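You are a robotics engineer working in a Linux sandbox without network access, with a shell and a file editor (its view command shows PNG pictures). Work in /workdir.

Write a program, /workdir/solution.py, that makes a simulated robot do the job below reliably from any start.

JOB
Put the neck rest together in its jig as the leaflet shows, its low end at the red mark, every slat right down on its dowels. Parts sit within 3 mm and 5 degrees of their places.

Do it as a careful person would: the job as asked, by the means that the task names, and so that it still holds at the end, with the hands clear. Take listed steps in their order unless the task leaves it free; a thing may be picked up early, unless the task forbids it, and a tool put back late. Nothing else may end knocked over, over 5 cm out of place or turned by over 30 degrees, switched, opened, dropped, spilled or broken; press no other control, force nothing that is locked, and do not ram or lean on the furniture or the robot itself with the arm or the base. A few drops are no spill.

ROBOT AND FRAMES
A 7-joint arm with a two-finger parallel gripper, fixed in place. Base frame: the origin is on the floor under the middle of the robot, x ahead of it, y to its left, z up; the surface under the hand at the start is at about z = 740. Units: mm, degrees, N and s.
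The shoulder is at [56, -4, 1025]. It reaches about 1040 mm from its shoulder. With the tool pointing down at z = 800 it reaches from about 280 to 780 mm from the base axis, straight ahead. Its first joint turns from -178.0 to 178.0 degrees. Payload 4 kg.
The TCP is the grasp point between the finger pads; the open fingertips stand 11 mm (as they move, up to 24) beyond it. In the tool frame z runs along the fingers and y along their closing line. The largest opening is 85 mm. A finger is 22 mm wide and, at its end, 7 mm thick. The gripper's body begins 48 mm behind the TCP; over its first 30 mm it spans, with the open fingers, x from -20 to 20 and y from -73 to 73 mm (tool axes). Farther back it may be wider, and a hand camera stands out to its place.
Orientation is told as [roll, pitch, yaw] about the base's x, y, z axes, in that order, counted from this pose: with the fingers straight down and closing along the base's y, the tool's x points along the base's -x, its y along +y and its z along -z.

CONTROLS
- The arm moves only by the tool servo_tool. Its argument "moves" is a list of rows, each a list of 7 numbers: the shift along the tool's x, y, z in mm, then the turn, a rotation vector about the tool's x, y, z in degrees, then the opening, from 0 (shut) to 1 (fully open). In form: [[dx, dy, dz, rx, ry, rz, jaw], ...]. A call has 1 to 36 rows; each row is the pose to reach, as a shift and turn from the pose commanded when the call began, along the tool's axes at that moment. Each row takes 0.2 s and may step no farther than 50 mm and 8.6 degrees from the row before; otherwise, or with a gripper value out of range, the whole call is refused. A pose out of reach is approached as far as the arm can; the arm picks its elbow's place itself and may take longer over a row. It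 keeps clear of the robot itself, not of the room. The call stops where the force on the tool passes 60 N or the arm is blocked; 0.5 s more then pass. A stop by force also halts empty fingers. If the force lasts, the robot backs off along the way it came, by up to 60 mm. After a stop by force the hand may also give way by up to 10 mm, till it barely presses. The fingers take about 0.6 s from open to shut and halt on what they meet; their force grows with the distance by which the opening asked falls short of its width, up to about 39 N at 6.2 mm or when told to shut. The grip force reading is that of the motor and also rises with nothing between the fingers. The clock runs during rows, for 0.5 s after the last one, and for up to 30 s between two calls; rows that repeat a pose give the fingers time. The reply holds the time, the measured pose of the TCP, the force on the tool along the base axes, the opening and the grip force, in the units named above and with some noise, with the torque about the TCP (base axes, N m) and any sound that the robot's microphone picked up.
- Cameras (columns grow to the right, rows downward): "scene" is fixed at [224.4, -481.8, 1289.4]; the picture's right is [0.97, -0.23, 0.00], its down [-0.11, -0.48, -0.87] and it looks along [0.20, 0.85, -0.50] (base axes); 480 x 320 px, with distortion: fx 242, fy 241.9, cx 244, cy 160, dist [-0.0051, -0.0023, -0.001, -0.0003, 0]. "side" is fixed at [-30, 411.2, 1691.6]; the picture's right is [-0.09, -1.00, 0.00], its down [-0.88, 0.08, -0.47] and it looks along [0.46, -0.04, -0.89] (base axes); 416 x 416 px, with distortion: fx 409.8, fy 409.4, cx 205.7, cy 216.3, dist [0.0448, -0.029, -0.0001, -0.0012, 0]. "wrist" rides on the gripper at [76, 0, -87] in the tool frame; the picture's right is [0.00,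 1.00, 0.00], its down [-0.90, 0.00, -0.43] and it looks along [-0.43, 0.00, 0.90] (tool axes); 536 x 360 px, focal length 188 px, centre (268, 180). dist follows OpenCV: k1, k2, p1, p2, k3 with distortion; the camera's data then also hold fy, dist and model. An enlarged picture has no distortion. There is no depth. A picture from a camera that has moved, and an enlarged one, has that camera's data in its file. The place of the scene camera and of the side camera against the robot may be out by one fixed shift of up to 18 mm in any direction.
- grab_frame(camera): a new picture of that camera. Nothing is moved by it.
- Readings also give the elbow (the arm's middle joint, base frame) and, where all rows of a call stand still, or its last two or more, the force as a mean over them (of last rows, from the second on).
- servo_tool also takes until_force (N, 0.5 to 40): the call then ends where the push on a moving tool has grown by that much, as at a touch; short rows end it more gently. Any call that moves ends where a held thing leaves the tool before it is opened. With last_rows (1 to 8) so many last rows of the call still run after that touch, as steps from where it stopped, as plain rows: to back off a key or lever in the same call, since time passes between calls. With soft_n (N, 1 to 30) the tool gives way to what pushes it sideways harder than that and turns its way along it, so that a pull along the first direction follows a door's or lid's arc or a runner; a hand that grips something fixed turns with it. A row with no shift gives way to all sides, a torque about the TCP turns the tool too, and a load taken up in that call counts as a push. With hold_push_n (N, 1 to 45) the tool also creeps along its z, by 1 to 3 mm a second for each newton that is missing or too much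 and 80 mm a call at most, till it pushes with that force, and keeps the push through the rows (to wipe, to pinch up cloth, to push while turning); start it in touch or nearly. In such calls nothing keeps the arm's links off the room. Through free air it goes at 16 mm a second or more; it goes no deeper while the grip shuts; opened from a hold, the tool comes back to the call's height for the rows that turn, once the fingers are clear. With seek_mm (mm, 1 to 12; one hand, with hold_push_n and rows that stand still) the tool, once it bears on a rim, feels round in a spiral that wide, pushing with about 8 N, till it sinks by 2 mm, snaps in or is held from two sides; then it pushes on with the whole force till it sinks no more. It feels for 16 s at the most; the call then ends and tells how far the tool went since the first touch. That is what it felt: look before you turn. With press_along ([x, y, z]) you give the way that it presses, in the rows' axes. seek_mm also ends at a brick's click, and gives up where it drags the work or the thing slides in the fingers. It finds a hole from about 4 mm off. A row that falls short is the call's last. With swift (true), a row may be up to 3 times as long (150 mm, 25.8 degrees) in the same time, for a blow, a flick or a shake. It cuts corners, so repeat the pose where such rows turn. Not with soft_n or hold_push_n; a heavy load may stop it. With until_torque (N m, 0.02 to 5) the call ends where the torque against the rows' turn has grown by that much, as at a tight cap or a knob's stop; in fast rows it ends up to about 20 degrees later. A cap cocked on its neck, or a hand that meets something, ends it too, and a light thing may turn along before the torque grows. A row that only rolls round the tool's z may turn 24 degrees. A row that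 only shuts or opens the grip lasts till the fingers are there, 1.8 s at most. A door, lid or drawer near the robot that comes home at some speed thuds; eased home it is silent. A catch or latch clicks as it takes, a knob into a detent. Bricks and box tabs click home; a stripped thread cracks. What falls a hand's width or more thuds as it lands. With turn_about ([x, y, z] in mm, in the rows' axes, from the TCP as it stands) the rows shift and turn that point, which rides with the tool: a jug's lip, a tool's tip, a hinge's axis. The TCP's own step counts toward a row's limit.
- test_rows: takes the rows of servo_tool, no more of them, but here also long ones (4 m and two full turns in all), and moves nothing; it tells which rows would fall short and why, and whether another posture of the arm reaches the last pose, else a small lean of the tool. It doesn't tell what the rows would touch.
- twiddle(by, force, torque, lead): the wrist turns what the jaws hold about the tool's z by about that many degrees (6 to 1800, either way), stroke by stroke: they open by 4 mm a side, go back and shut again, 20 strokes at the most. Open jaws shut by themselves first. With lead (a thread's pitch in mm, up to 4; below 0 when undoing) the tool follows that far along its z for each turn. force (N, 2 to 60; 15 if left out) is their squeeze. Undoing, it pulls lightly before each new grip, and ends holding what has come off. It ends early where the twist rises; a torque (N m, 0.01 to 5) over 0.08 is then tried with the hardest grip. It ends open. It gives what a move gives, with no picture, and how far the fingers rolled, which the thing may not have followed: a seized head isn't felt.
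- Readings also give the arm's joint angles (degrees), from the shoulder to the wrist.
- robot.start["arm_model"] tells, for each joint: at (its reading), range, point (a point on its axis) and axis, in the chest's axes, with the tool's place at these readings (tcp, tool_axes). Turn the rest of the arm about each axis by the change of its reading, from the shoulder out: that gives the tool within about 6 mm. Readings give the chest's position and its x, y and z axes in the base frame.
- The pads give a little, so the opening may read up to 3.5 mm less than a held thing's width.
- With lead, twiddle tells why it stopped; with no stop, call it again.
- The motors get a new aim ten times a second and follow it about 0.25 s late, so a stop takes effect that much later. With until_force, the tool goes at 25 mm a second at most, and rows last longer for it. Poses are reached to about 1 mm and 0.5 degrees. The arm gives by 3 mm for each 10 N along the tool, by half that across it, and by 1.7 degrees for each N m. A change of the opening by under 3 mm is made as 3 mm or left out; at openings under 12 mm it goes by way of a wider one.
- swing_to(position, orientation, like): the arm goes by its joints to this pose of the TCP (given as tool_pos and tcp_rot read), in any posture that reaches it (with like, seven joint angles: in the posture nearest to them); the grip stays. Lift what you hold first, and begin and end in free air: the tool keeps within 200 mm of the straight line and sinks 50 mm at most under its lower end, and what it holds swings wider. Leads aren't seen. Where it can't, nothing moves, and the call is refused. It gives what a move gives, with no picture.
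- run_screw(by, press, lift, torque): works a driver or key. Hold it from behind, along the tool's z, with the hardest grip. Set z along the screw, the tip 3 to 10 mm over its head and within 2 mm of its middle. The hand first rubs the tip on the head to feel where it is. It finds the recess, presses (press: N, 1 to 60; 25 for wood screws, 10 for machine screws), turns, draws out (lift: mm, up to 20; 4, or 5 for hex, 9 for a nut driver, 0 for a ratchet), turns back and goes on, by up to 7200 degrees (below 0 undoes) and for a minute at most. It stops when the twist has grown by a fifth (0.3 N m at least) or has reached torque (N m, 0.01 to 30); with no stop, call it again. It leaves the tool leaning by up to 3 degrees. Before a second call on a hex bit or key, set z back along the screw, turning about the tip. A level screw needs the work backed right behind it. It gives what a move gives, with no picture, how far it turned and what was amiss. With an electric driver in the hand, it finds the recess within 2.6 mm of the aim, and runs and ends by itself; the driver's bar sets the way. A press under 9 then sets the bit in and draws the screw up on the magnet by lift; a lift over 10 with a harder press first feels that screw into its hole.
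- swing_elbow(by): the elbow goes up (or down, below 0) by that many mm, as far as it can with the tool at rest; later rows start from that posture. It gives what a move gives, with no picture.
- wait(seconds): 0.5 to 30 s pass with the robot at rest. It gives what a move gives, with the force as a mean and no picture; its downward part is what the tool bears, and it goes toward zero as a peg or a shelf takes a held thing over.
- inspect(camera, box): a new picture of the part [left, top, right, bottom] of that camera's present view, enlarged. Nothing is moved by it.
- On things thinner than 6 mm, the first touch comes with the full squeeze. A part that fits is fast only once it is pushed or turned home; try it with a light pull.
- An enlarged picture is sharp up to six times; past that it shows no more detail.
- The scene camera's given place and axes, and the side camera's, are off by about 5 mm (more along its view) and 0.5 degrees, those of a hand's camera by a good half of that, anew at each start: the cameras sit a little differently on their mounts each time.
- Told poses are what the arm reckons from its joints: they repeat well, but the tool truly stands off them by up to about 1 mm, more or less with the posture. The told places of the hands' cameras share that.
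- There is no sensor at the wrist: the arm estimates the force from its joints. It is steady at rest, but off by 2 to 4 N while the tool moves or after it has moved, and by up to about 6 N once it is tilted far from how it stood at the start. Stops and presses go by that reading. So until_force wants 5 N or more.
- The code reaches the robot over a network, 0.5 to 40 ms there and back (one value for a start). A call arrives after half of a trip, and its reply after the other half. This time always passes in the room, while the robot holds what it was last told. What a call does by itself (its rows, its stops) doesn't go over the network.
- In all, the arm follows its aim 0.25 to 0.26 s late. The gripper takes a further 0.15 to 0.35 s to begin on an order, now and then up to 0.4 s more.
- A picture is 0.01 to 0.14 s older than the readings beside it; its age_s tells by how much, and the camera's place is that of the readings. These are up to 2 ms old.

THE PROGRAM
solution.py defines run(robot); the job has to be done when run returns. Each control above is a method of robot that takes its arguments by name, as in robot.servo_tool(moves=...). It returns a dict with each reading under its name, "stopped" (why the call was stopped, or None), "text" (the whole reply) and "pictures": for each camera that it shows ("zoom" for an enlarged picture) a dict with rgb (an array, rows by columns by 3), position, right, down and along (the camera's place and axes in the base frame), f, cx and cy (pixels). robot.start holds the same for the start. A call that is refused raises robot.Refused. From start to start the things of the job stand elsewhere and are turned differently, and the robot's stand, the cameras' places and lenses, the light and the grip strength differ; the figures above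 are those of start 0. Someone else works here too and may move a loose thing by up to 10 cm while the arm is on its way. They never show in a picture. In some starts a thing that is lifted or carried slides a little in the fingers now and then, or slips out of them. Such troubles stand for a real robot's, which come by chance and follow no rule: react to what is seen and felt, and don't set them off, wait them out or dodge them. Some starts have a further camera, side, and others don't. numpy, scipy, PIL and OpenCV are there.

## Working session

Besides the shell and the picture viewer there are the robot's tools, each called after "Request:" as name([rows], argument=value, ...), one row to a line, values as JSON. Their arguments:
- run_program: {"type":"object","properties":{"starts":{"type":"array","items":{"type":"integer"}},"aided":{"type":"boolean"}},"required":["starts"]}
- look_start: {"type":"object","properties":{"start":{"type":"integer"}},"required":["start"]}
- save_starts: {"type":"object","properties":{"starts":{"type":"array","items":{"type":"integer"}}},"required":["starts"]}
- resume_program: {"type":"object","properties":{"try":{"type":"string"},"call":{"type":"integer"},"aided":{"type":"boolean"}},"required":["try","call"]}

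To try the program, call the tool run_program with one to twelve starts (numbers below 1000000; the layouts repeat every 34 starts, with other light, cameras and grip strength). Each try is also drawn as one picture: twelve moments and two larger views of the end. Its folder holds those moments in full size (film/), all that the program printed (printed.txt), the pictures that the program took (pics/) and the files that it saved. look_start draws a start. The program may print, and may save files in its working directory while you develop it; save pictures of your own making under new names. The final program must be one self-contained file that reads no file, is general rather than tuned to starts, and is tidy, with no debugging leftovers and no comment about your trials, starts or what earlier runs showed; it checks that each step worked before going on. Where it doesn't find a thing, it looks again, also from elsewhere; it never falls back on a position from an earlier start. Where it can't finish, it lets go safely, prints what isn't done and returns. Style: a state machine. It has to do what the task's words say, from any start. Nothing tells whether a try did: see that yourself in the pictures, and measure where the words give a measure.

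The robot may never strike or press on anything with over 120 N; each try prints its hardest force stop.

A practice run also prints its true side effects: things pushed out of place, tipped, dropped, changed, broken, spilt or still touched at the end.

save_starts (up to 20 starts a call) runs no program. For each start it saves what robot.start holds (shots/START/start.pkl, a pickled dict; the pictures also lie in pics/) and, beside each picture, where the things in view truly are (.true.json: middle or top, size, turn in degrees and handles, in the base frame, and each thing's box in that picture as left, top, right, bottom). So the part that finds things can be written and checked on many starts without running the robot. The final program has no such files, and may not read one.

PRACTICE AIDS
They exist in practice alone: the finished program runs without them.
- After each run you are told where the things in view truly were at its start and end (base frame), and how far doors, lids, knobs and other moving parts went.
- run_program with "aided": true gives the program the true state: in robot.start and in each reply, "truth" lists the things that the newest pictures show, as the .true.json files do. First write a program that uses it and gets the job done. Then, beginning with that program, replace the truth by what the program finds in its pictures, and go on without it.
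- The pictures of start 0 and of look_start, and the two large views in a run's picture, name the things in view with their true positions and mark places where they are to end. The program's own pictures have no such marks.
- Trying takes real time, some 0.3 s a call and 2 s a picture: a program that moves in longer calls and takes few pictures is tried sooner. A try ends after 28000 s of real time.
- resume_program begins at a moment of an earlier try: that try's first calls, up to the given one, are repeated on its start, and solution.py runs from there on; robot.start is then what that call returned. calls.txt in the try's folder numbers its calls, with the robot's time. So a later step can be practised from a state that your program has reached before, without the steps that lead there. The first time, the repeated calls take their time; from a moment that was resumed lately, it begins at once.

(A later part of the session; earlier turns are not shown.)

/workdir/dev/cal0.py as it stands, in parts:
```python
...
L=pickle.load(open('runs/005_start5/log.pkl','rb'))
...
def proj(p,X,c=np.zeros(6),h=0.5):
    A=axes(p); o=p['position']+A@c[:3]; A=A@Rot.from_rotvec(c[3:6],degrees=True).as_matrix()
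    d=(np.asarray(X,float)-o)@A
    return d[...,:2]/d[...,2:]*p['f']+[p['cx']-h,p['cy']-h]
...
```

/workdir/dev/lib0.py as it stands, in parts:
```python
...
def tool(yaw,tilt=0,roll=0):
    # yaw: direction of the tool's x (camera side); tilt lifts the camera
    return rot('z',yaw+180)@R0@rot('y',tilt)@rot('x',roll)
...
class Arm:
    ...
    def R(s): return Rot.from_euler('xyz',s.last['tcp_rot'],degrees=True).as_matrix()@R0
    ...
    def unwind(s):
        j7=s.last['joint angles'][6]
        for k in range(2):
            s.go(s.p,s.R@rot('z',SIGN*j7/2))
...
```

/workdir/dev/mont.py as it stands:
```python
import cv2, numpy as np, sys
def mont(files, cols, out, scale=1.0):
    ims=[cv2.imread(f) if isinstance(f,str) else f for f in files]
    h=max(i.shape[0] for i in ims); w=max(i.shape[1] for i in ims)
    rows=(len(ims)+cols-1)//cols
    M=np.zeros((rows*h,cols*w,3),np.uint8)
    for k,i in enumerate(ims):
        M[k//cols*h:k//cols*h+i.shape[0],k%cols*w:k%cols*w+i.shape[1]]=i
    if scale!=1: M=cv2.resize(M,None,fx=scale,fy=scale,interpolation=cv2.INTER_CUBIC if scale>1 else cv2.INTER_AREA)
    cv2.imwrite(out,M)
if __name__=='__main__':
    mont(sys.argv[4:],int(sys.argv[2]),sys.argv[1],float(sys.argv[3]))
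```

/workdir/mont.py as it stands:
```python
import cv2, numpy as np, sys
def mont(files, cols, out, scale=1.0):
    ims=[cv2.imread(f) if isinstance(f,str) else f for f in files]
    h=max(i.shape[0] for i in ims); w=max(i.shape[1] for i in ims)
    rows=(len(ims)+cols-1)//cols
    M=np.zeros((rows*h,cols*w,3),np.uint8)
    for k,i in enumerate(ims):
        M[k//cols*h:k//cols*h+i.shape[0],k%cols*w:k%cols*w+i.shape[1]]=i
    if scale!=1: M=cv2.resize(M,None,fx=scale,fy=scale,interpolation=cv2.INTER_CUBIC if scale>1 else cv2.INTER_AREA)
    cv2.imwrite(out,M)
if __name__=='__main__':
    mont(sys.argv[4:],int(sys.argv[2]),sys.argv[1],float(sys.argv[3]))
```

View /workdir/view/a.png

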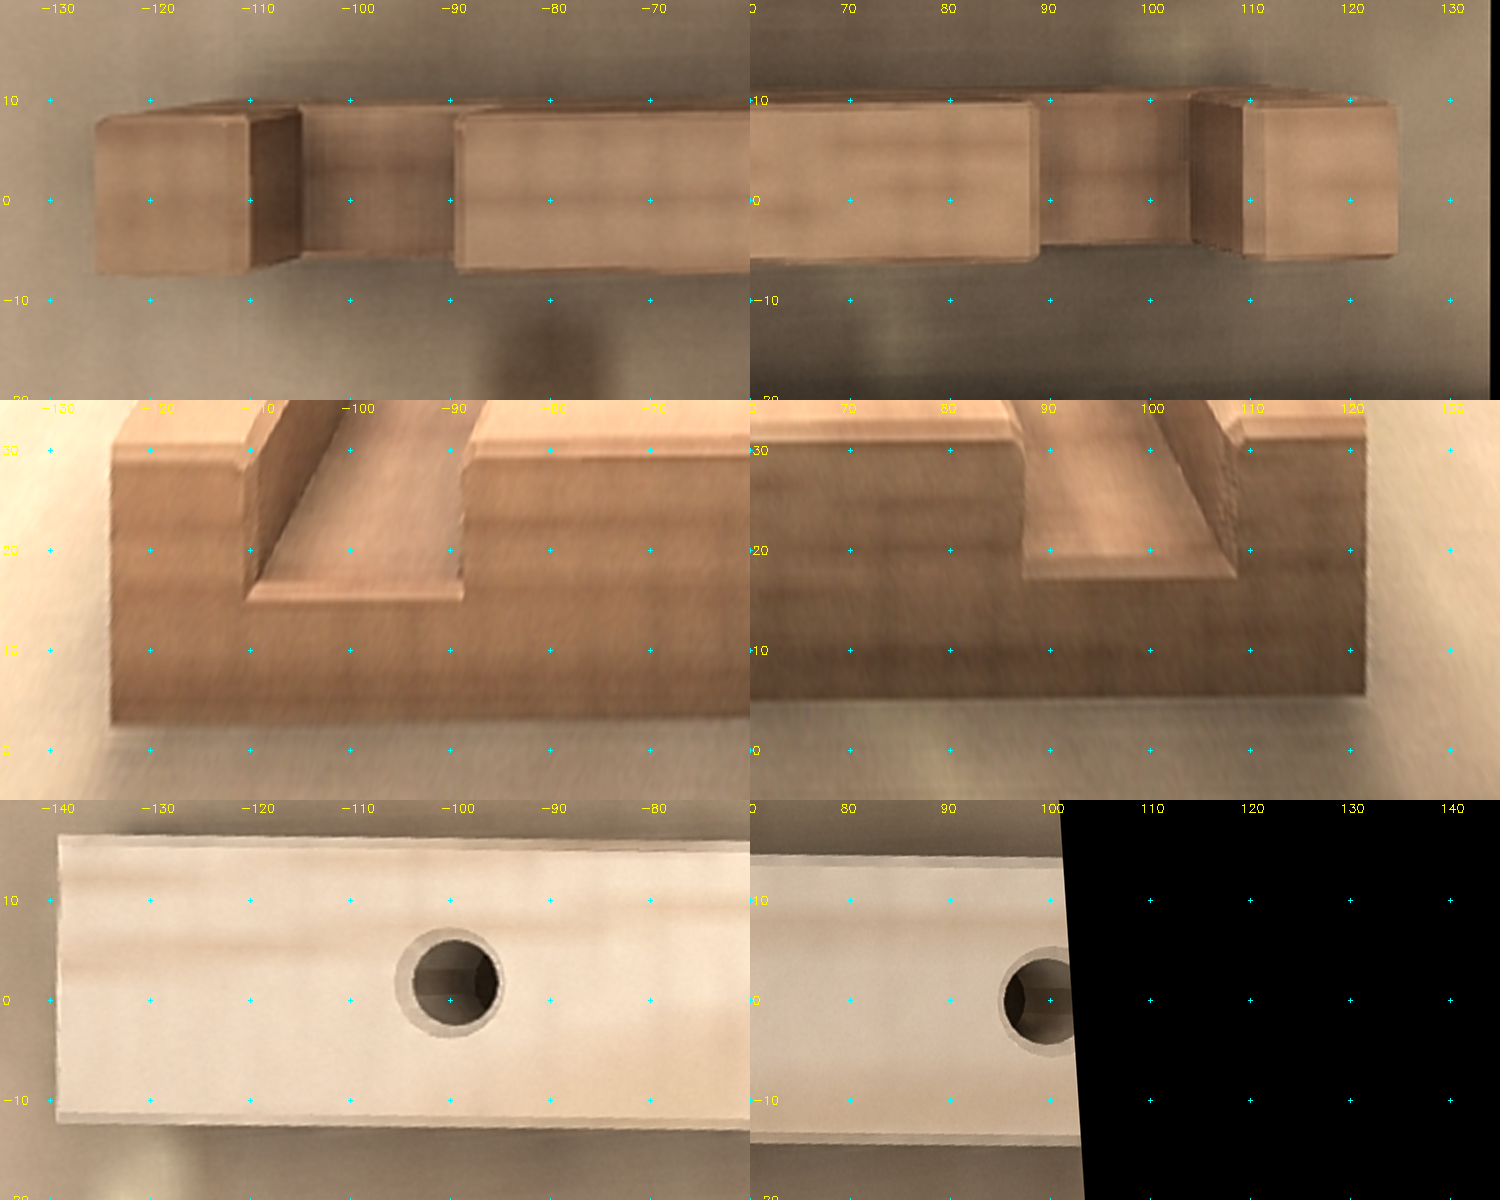

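View /workdir/view/b.png

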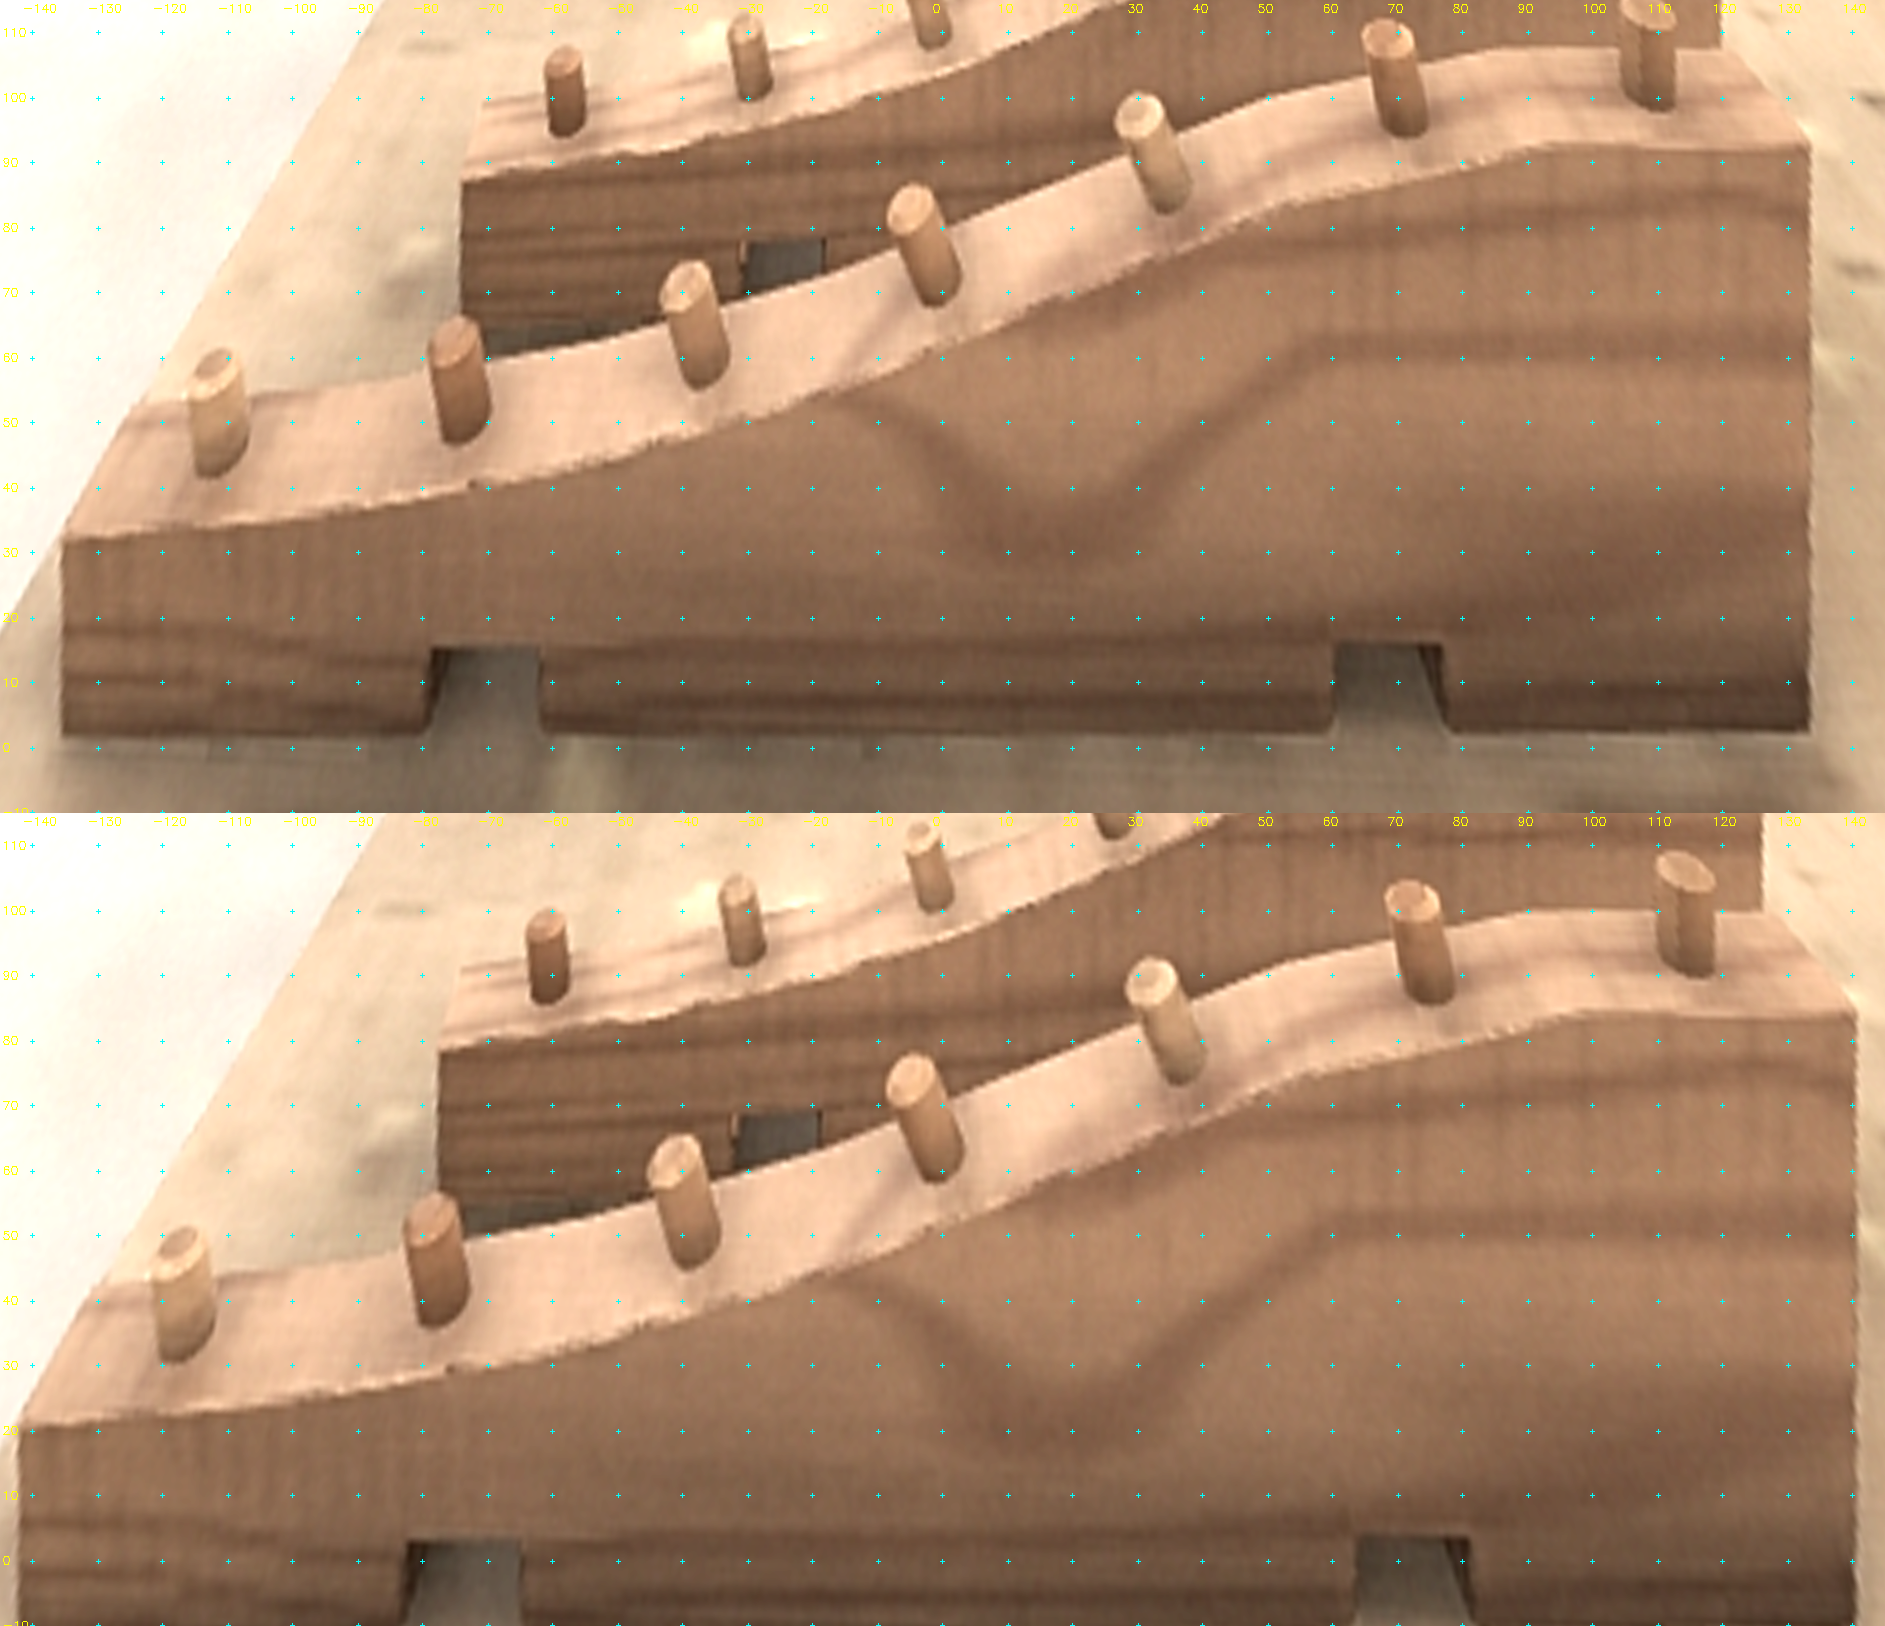

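```bash
cd /workdir; cat > dev/cheekfit.py <<'E'
from cal0 import *
from mont import mont
C=np.load('dev/c5.npy')[:6]
views=list(range(13,25))
grp={i:(i-13)//4 for i in views}
# params: 0-2 pose; 3..10 vx ; 11..18 vz; 19..25 dowel x; 26..32 dowel tilt; 33 len; 34 r; 35 chamfer; 36 half t; 37 notch x;38 notch hw; 39 notch depth; 40.. group shifts 3x3
q0=np.r_[425,240,2.0, -135.5,-97,-58,-19,18,55,95,135.5, 30,33,40,52,67,82,91,90, -116,-77,-38.5,-0.5,37,75,115, 4,10,17,21,21,12,-2, 14,4,1.3,10,70,8.5,14, np.zeros(9)]
def model(q,cam):
    a=np.radians(q[2]); R=Rot.from_euler('z',a).as_matrix(); O=np.array([q[0],q[1],740.])
    c=R.T@(cam-O); vx,vz=q[3:11],q[11:19]; t=q[36]
    P=[];T=[];K=[]
    def seg(a,b,n,k=0):
        a=np.array(a,float);b=np.array(b,float)
        for s in (np.arange(n)+.5)/n: P.append(a+(b-a)*(.08+.84*s));T.append((b-a)/np.linalg.norm(b-a));K.append(k)
    for i in range(7):
        for y in(-t,t): seg((vx[i],y,vz[i]),(vx[i+1],y,vz[i+1]),10)
    for i in(0,7): seg((vx[i],-t,vz[i]),(vx[i],t,vz[i]),6)
    if SIDE:
        seg((vx[0],-t,0),(vx[0],-t,vz[0]),6); seg((vx[7],-t,0),(vx[7],-t,vz[7]),12)
        n,h,d=q[37:40]
        for x0,x1 in((vx[0],-n-h),(-n+h,n-h),(n+h,vx[7])): seg((x0,-t,0),(x1,-t,0),10)
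        for s in(-1,1):
            seg((s*n-h,-t,d),(s*n+h,-t,d),5)
            for e in(-1,1): seg((s*n+e*h,-t,3),(s*n+e*h,-t,d),4)
    for i in range(7):
        x=q[19+i]; b=np.array([x,0,np.interp(x,vx,vz)]); th=np.radians(q[26+i]); n=np.array([-np.sin(th),0,np.cos(th)])
        v=c-b-n*7; v-=n*(v@n); v/=np.linalg.norm(v); w=np.cross(n,v); ln,r,ch=q[33:36]
        if SIDE:
            for s in(-1,1): seg(b+s*r*w+n*1,b+s*r*w+n*(ln-ch),6,1)
        for ph in np.radians(np.arange(-60,61,20)):
            e=np.cos(ph)*v+np.sin(ph)*w; tt=np.cross(n,e)
            P.append(b+r*e);T.append(tt);K.append(2)
        for ph in np.radians(np.arange(0,360,30)):
            e=np.cos(ph)*v+np.sin(ph)*w; tt=np.cross(n,e)
            P.append(b+(r-ch)*e+n*ln);T.append(tt);K.append(3)
            if np.cos(ph)>-0.1 or SIDE!=1: P.append(b+r*e+n*(ln-ch));T.append(tt);K.append(4)
    return np.array(P)@R.T+O,np.array(T)@R.T,np.array(K)
def prj(q,i):
    global SIDE
    SIDE=[1,2,0][grp[i]]
    p=L[i]['pic']; P,T,K=model(q,p['position']); P=P+q[40+3*grp[i]:43+3*grp[i]]
    uv=proj(p,P,C); t=proj(p,P+0.1*T,C)-uv; t/=np.linalg.norm(t,axis=1)[:,None]
    return uv,t,K,np.linalg.norm(P-p['position'],axis=1)/p['f']
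q=q0.copy()
for rng in [3,2.5,2,1.5,1,0.8,0.6,0.5,0.5]:
    obs={}
    for i in views:
        uv,t,K,mm=prj(q,i); n=t[:,::-1]*[1,-1]
        im=np.log(L[i]['pic']['rgb'].astype(np.float32)+20)
        s=np.arange(-16,16.01,0.25)
        G=uv[:,None,None]+s[None,:,None,None]*n[:,None,None]+np.array([-1,0,1])[None,None,:,None]*t[:,None,None]
        V=cv2.remap(im,G[...,0].reshape(len(uv),-1).astype(np.float32),G[...,1].reshape(len(uv),-1).astype(np.float32),cv2.INTER_CUBIC).reshape(len(uv),len(s),3,3).mean(2)
        D=np.linalg.norm(V[:,6:]-V[:,:-6],axis=2); ss=s[3:-3]
        pk=(D>=np.roll(D,1,1))&(D>=np.roll(D,-1,1))
        W=D*pk*np.exp(-0.5*(ss*mm[:,None]/rng)**2)*(abs(ss*mm[:,None])<2*rng)
        k=W.argmax(1); ok=(uv[:,0]>8)&(uv[:,0]<528)&(uv[:,1]>8)&(uv[:,1]<352)&(W.max(1)>0.04)
        obs[i]=(uv+n*ss[k][:,None],n,ok,mm)
    def res(q):
        r=[]
        for i in views:
            uv,t,K,mm=prj(q,i); o,n,ok,mm=obs[i]
            r.append((((uv-o)*n).sum(1)*mm)[ok])
        r.append(q[40:]*3); r.append([(q[3]+q[10])*10]); r.append((q[4:10]-q0[4:10])*0.02)
        return np.concatenate(r)
    for it in range(2):
        r=res(q); J=np.array([(res(q+np.eye(len(q))[k]*1e-3)-r)/1e-3 for k in range(len(q))]).T
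        for _ in range(1):
            w=1/(1+(r/(rng*.5))**2); w[-16:]=1
            q=q-np.linalg.solve(J.T@(J*w[:,None])+1e-3*np.eye(len(q)),J.T@(w*r))
    print(rng,np.median(abs(r)),len(r))
print('pose',q[:3]);print('vx',q[3:11]);print('vz',q[11:19]);print('slope',np.degrees(np.arctan(np.diff(q[11:19])/np.diff(q[3:11]))));print('dx',q[19:26],'dz',np.interp(q[19:26],q[3:11],q[11:19]));print('tilt',q[26:33]);print(q[33:40]);print(q[40:])
print('pitch',np.hypot(np.diff(q[19:26]),np.diff(np.interp(q[19:26],q[3:11],q[11:19]))))
ims=[]
for i in [14,16,18,23]:
    im=cv2.resize(L[i]['pic']['rgb'][:,:,::-1],None,fx=2,fy=2,interpolation=cv2.INTER_CUBIC)
    for u in prj(q,i)[0]: cv2.circle(im,tuple(np.round((u+.5)*2-.5).astype(int)),1,(0,255,0),-1)
    ims.append(im)
mont(ims,2,'view/a.png',0.9)
E
time python3 dev/cheekfit.py
```

```text
3 0.24973830104042927 3428
2.5 0.17456556549335014 3426
2 0.1641914883643021 3429
1.5 0.15501391842317536 3423
1 0.13664495799845086 3413
0.8 0.1099448212700751 3407
0.6 0.10261424996896032 3377
0.5 0.09403815457664064 3349
0.5 0.09338909745260984 3344
pose [423.95 240.59   2.14]
vx [-135.34 -104.05  -56.21  -17.26   18.77   56.41   92.53  135.34]
vz [32.39 32.96 41.43 52.58 67.07 82.23 90.08 91.53]
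slope [ 1.03 10.04 15.98 21.9  21.94 12.27  1.93]
dx [-116.06  -76.23  -37.14    0.86   38.22   76.42  116.03] dz [32.74 37.88 46.89 59.87 74.9  86.58 90.88]
tilt [ 4.03  9.12 15.02 21.15 21.97 12.25  0.75]
[13.62  3.96 -0.04 10.07 69.7   8.41 14.23]
[ 0.11  0.46  0.51 -0.12  0.1  -0.14  0.01 -0.56  0.09]
pitch [40.16 40.12 40.15 40.27 39.95 39.84]
real	0m49.511s
user	0m51.415s
sys	0m0.115s
```

View /workdir/view/a.png

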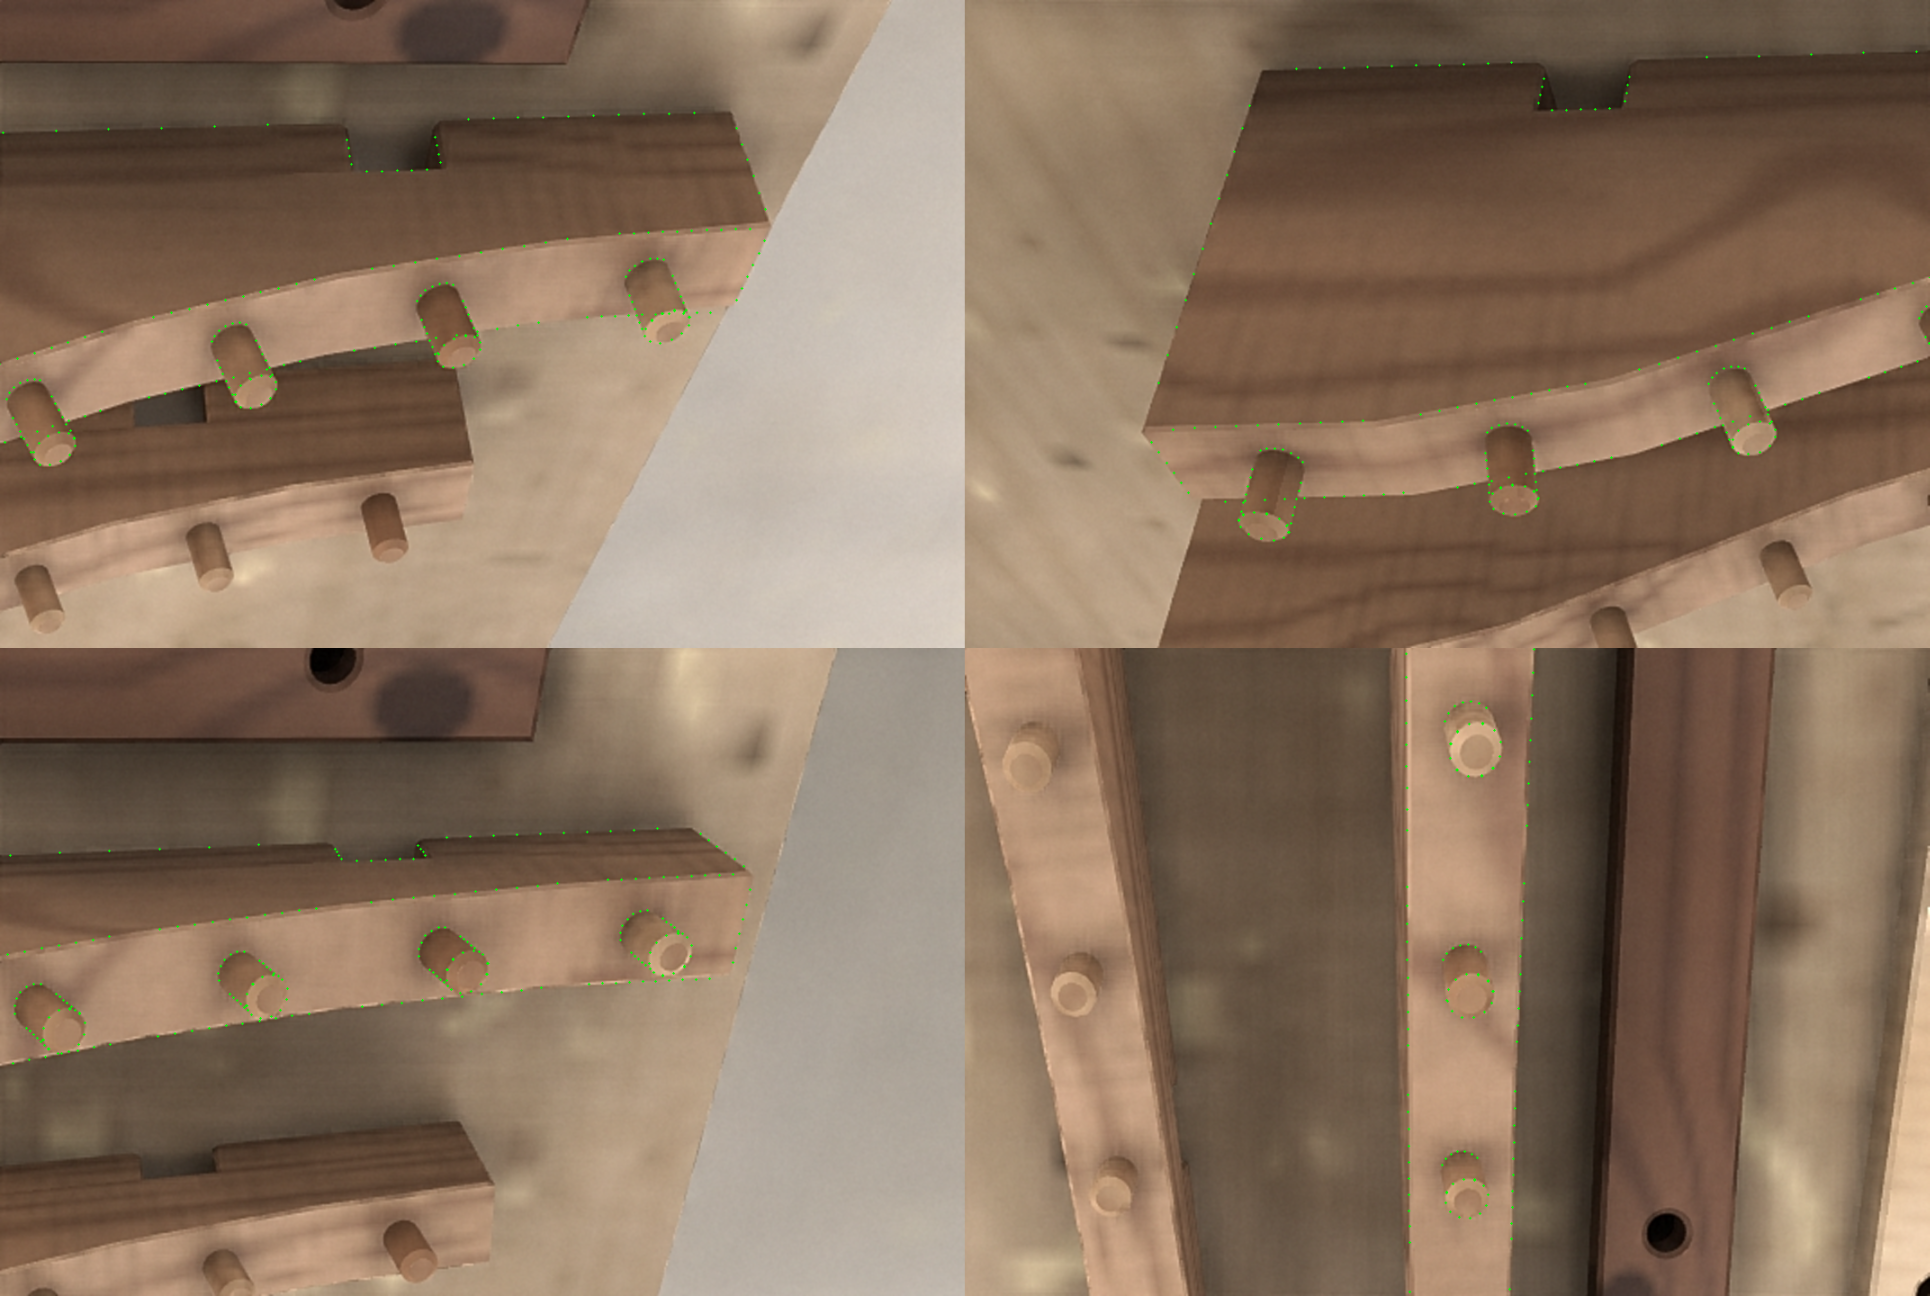

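```bash
cd /workdir; cat dev/lib0.py > solution.py; cat >> solution.py <<'E'
np.set_printoptions(precision=2,suppress=True,linewidth=200)
class Arm2(Arm):
    def sync(s): s.cp,s.cR=s.p,s.R
    def to(s,p,R,jaw=None,step=45,hold=0,tag='',**kw):
        if jaw is not None: s.jaw=jaw
        p=np.array(p,float)
        rv=Rot.from_matrix(s.cR.T@R).as_rotvec(degrees=True); d=s.cR.T@(p-s.cp)
        n=int(max(1,np.ceil(np.linalg.norm(d)/step),np.ceil(np.linalg.norm(rv)/8)))
        rows=[[*(d*k/n),*(rv*k/n),s.jaw] for k in list(range(1,n+1))+[n]*hold]
        s.last=s.r.servo_tool(moves=np.array(rows).tolist(),**kw); s.cp,s.cR=p,R
        s.rep(tag)
    def err(s): return s.p-s.cp, Rot.from_matrix(s.R@s.cR.T).as_rotvec(degrees=True)
    def rep(s,tag): print(tag,s.p,*s.err(),s.last['stopped'],s.last['contact_force'],s.last['moment'],s.last['gripper_width'],s.last['grasp_force'],s.last['time'])
def run(robot):
    a=Arm2(robot); a.unwind(); a.sync()
    for P,R in [([470,-150,850],tool(0,20)),([400,-150,850],tool(90,20)),([540,-150,850],tool(-90,20,-20)),([470,-150,800],tool(0,20))]:
        a.to(P,R,tag='big')
        a.last=robot.wait(seconds=1); a.rep('wait')
        P=np.array(P,float)
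        for k in range(3):
            e=a.p-P; er=Rot.from_matrix(a.R@R.T)
            a.to(a.cp-e,er.inv().as_matrix()@a.cR,tag='corr'); print('    off',a.p-P,Rot.from_matrix(a.R@R.T).as_rotvec(degrees=True))
        a.to(a.cp-[0,0,20],a.cR,step=2,tag='down');print('    off',a.p-P,Rot.from_matrix(a.R@R.T).as_rotvec(degrees=True))
        a.to(a.cp+[0,0,20],a.cR,step=10,tag='up');print('    off',a.p-P,Rot.from_matrix(a.R@R.T).as_rotvec(degrees=True))
    for jaw,tilt in [(0.5,0),(0.34,0),(0.2,0),(0.34,20),(0.34,40)]:
        a.to([474,-150,790],tool(0,tilt),jaw=jaw,hold=4,tag='pre')
        a.to([474,-150,762],tool(0,tilt),step=1,until_force=6,tag='touch')
        print(a.last['text'][:200].replace('\n','|'))
        a.last=robot.wait(seconds=1); a.rep('wait'); a.sync()
        a.to(a.cp,a.cR,tag='zero')
        for k in range(3): a.to(a.cp+[0,0,1],a.cR,hold=1,tag='up1')
        a.to(a.cp+[0,0,10],a.cR,hold=1,tag='up10'); a.sync()
E
```

```text
(no output)
```

Request:
run_program(starts=[5])

```text
start 5: the program ran to its end; ended at 114 s after 70 calls; force stops 0; side effects: none; picture: runs/006_start5/film.png
truly, at the start (base frame, mm): notched stretcher middle [430.0, 16.0, 754.0], turned 0.0 degrees; notched stretcher middle [435.0, 69.0, 754.0], turned -1.0 degrees; dowelled cheek middle [425.0, 240.0, 793.0], turned -88.0 degrees; dowelled cheek middle [461.0, 314.0, 793.0], turned -84.0 degrees; pale drilled slat middle [429.0, -333.0, 747.0], turned -4.0 degrees; dark drilled slat middle [437.0, -515.0, 747.0], turned 178.0 degrees; pale drilled slat middle [499.0, -406.0, 747.0], turned 2.0 degrees; pale drilled slat middle [470.0, -458.0, 747.0], turned 0.0 degrees; pale drilled slat middle [457.0, 128.0, 747.0], turned -2.0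 degrees; dark drilled slat middle [470.0, 191.0, 747.0], turned 0.0 degrees; pale drilled slat middle [433.0, -628.0, 747.0], turned 20.0 degrees; leaflet middle [812.0, -44.0, 873.0], turned -88.0 degrees
truly, at the end (base frame, mm): notched stretcher middle [430.0, 16.0, 754.0], turned 0.0 degrees; notched stretcher middle [435.0, 69.0, 754.0], turned -1.0 degrees; dowelled cheek middle [425.0, 240.0, 793.0], turned -88.0 degrees; dowelled cheek middle [461.0, 314.0, 793.0], turned -84.0 degrees; pale drilled slat middle [431.0, -316.0, 747.0], turned 5.0 degrees; dark drilled slat middle [437.0, -515.0, 747.0], turned 178.0 degrees; pale drilled slat middle [676.0, -265.0, 747.0], turned 35.0 degrees; pale drilled slat middle [470.0, -458.0, 747.0], turned 0.0 degrees; pale drilled slat middle [457.0, 128.0, 747.0], turned -2.0 degrees; dark drilled slat middle [470.0, 191.0, 747.0], turned 0.0 degrees; pale drilled slat middle [433.0, -628.0, 747.0], turned 20.0 degrees; leaflet middle [832.0, 41.0, 873.0], turned -88.0 degrees

pre [ 474.  -149.9  789.9] [ 0.   0.1 -0.1] [0.19 0.2  0.07] None [2.8, 2.4, -1.1] [-0.21, 0.37, -0.35] 28.9 0.1 93.2
touch [ 474.1 -149.4  777.8] [ 0.1  0.6 15.8] [0.19 0.2  0.07] stopped in row 14: the force on the tool changed by as much as was asked; the commanded pose now lies on the row's line, as far along as the tool got [0.4, 2.5, -0.1] [-0.38, 0.16, -0.08] 28.9 0.1 96.5
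time: 96.5|tool_pos: [474.1, -149.4, 777.8]|tcp_rot: [-0.2, 19.8, -180.0]|contact_force: [0.4, 2.5, -0.1]|moment: [-0.38, 0.16, -0.08]|gripper_width: 28.9|grasp_force: 0.1|joint angles: [-36.8, 36.8, 
wait [ 474.3 -149.6  777.8] [ 0.3  0.4 15.8] [0.19 0.2  0.07] None [0.6, 2.5, -0.3] [-0.39, 0.13, -0.08] 28.9 0.1 98.0
zero [ 474.3 -149.6  777.8] [0. 0. 0.] [0. 0. 0.] None [0.6, 2.5, -0.2] [-0.37, 0.13, -0.09] 28.9 0.1 98.7
up1 [ 474.3 -149.6  779.1] [0.  0.  0.3] [-0.  0. -0.] None [0.4, 2.0, -0.7] [-0.3, 0.19, -0.14] 28.9 0.0 99.6
up1 [ 474.3 -149.7  779.9] [ 0.  -0.1  0.1] [0. 0. 0.] None [0.9, 3.1, -0.9] [-0.43, 0.23, -0.23] 28.9 0.1 100.5
up1 [ 474.3 -149.6  781. ] [0.  0.  0.2] [-0.  0. -0.] None [1.1, 3.2, -1.4] [-0.45, 0.26, -0.31] 28.9 0.2 101.4
up10 [ 474.1 -149.5  790.8] [-0.2  0.1  0. ] [0. 0. 0.] None [1.3, 2.2, -1.2] [-0.3, 0.35, -0.28] 28.9 0.1 102.3
pre [ 473.7 -150.2  790.1] [-0.3 -0.2  0.1] [0. 0. 0.] None [2.1, 1.1, -0.5] [-0.16, 0.43, -0.13] 28.9 0.1 104.3
touch [ 474.  -149.5  776.9] [ 0.   0.5 14.9] [0. 0. 0.] stopped in row 18: the force on the tool changed by as much as was asked; the commanded pose now lies on the row's line, as far along as the tool got [0.6, 1.9, 0.4] [-0.2, 0.1, -0.08] 28.9 0.1 108.3
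time: 108.3|tool_pos: [474.0, -149.5, 776.9]|tcp_rot: [0.0, 40.0, -180.0]|contact_force: [0.6, 1.9, 0.4]|moment: [-0.2, 0.1, -0.08]|gripper_width: 28.9|grasp_force: 0.1|joint angles: [-61.3, 51.8, -36
wait [ 474.1 -149.7  777. ] [ 0.1  0.3 15. ] [0. 0. 0.] None [0.7, 2.0, -0.1] [-0.2, 0.09, -0.08] 28.9 0.2 109.8
zero [ 474.1 -149.7  777. ] [0. 0. 0.] [0. 0. 0.] None [0.7, 2.0, -0.2] [-0.19, 0.07, -0.08] 28.9 0.1 110.5
up1 [ 474.  -149.8  777.9] [-0.1 -0.1 -0.1] [0. 0. 0.] None [1.2, 1.9, -1.2] [-0.16, 0.01, -0.2] 28.9 0.1 111.5
up1 [ 474.1 -149.8  779.2] [ 0.  -0.1  0.2] [0. 0. 0.] None [2.7, 0.4, -0.3] [-0.06, 0.28, -0.11] 28.9 0.1 112.4
up1 [ 474.1 -149.7  780.3] [0.  0.  0.3] [0. 0. 0.] None [1.7, 0.7, -1.5] [-0.09, 0.0, -0.12] 28.9 0.0 113.3
up10 [ 473.5 -149.7  789.3] [-0.6  0.  -0.7] [0. 0. 0.] None [0.2, 2.7, 0.5] [-0.34, 0.07, -0.36] 28.9 0.1 114.2
```

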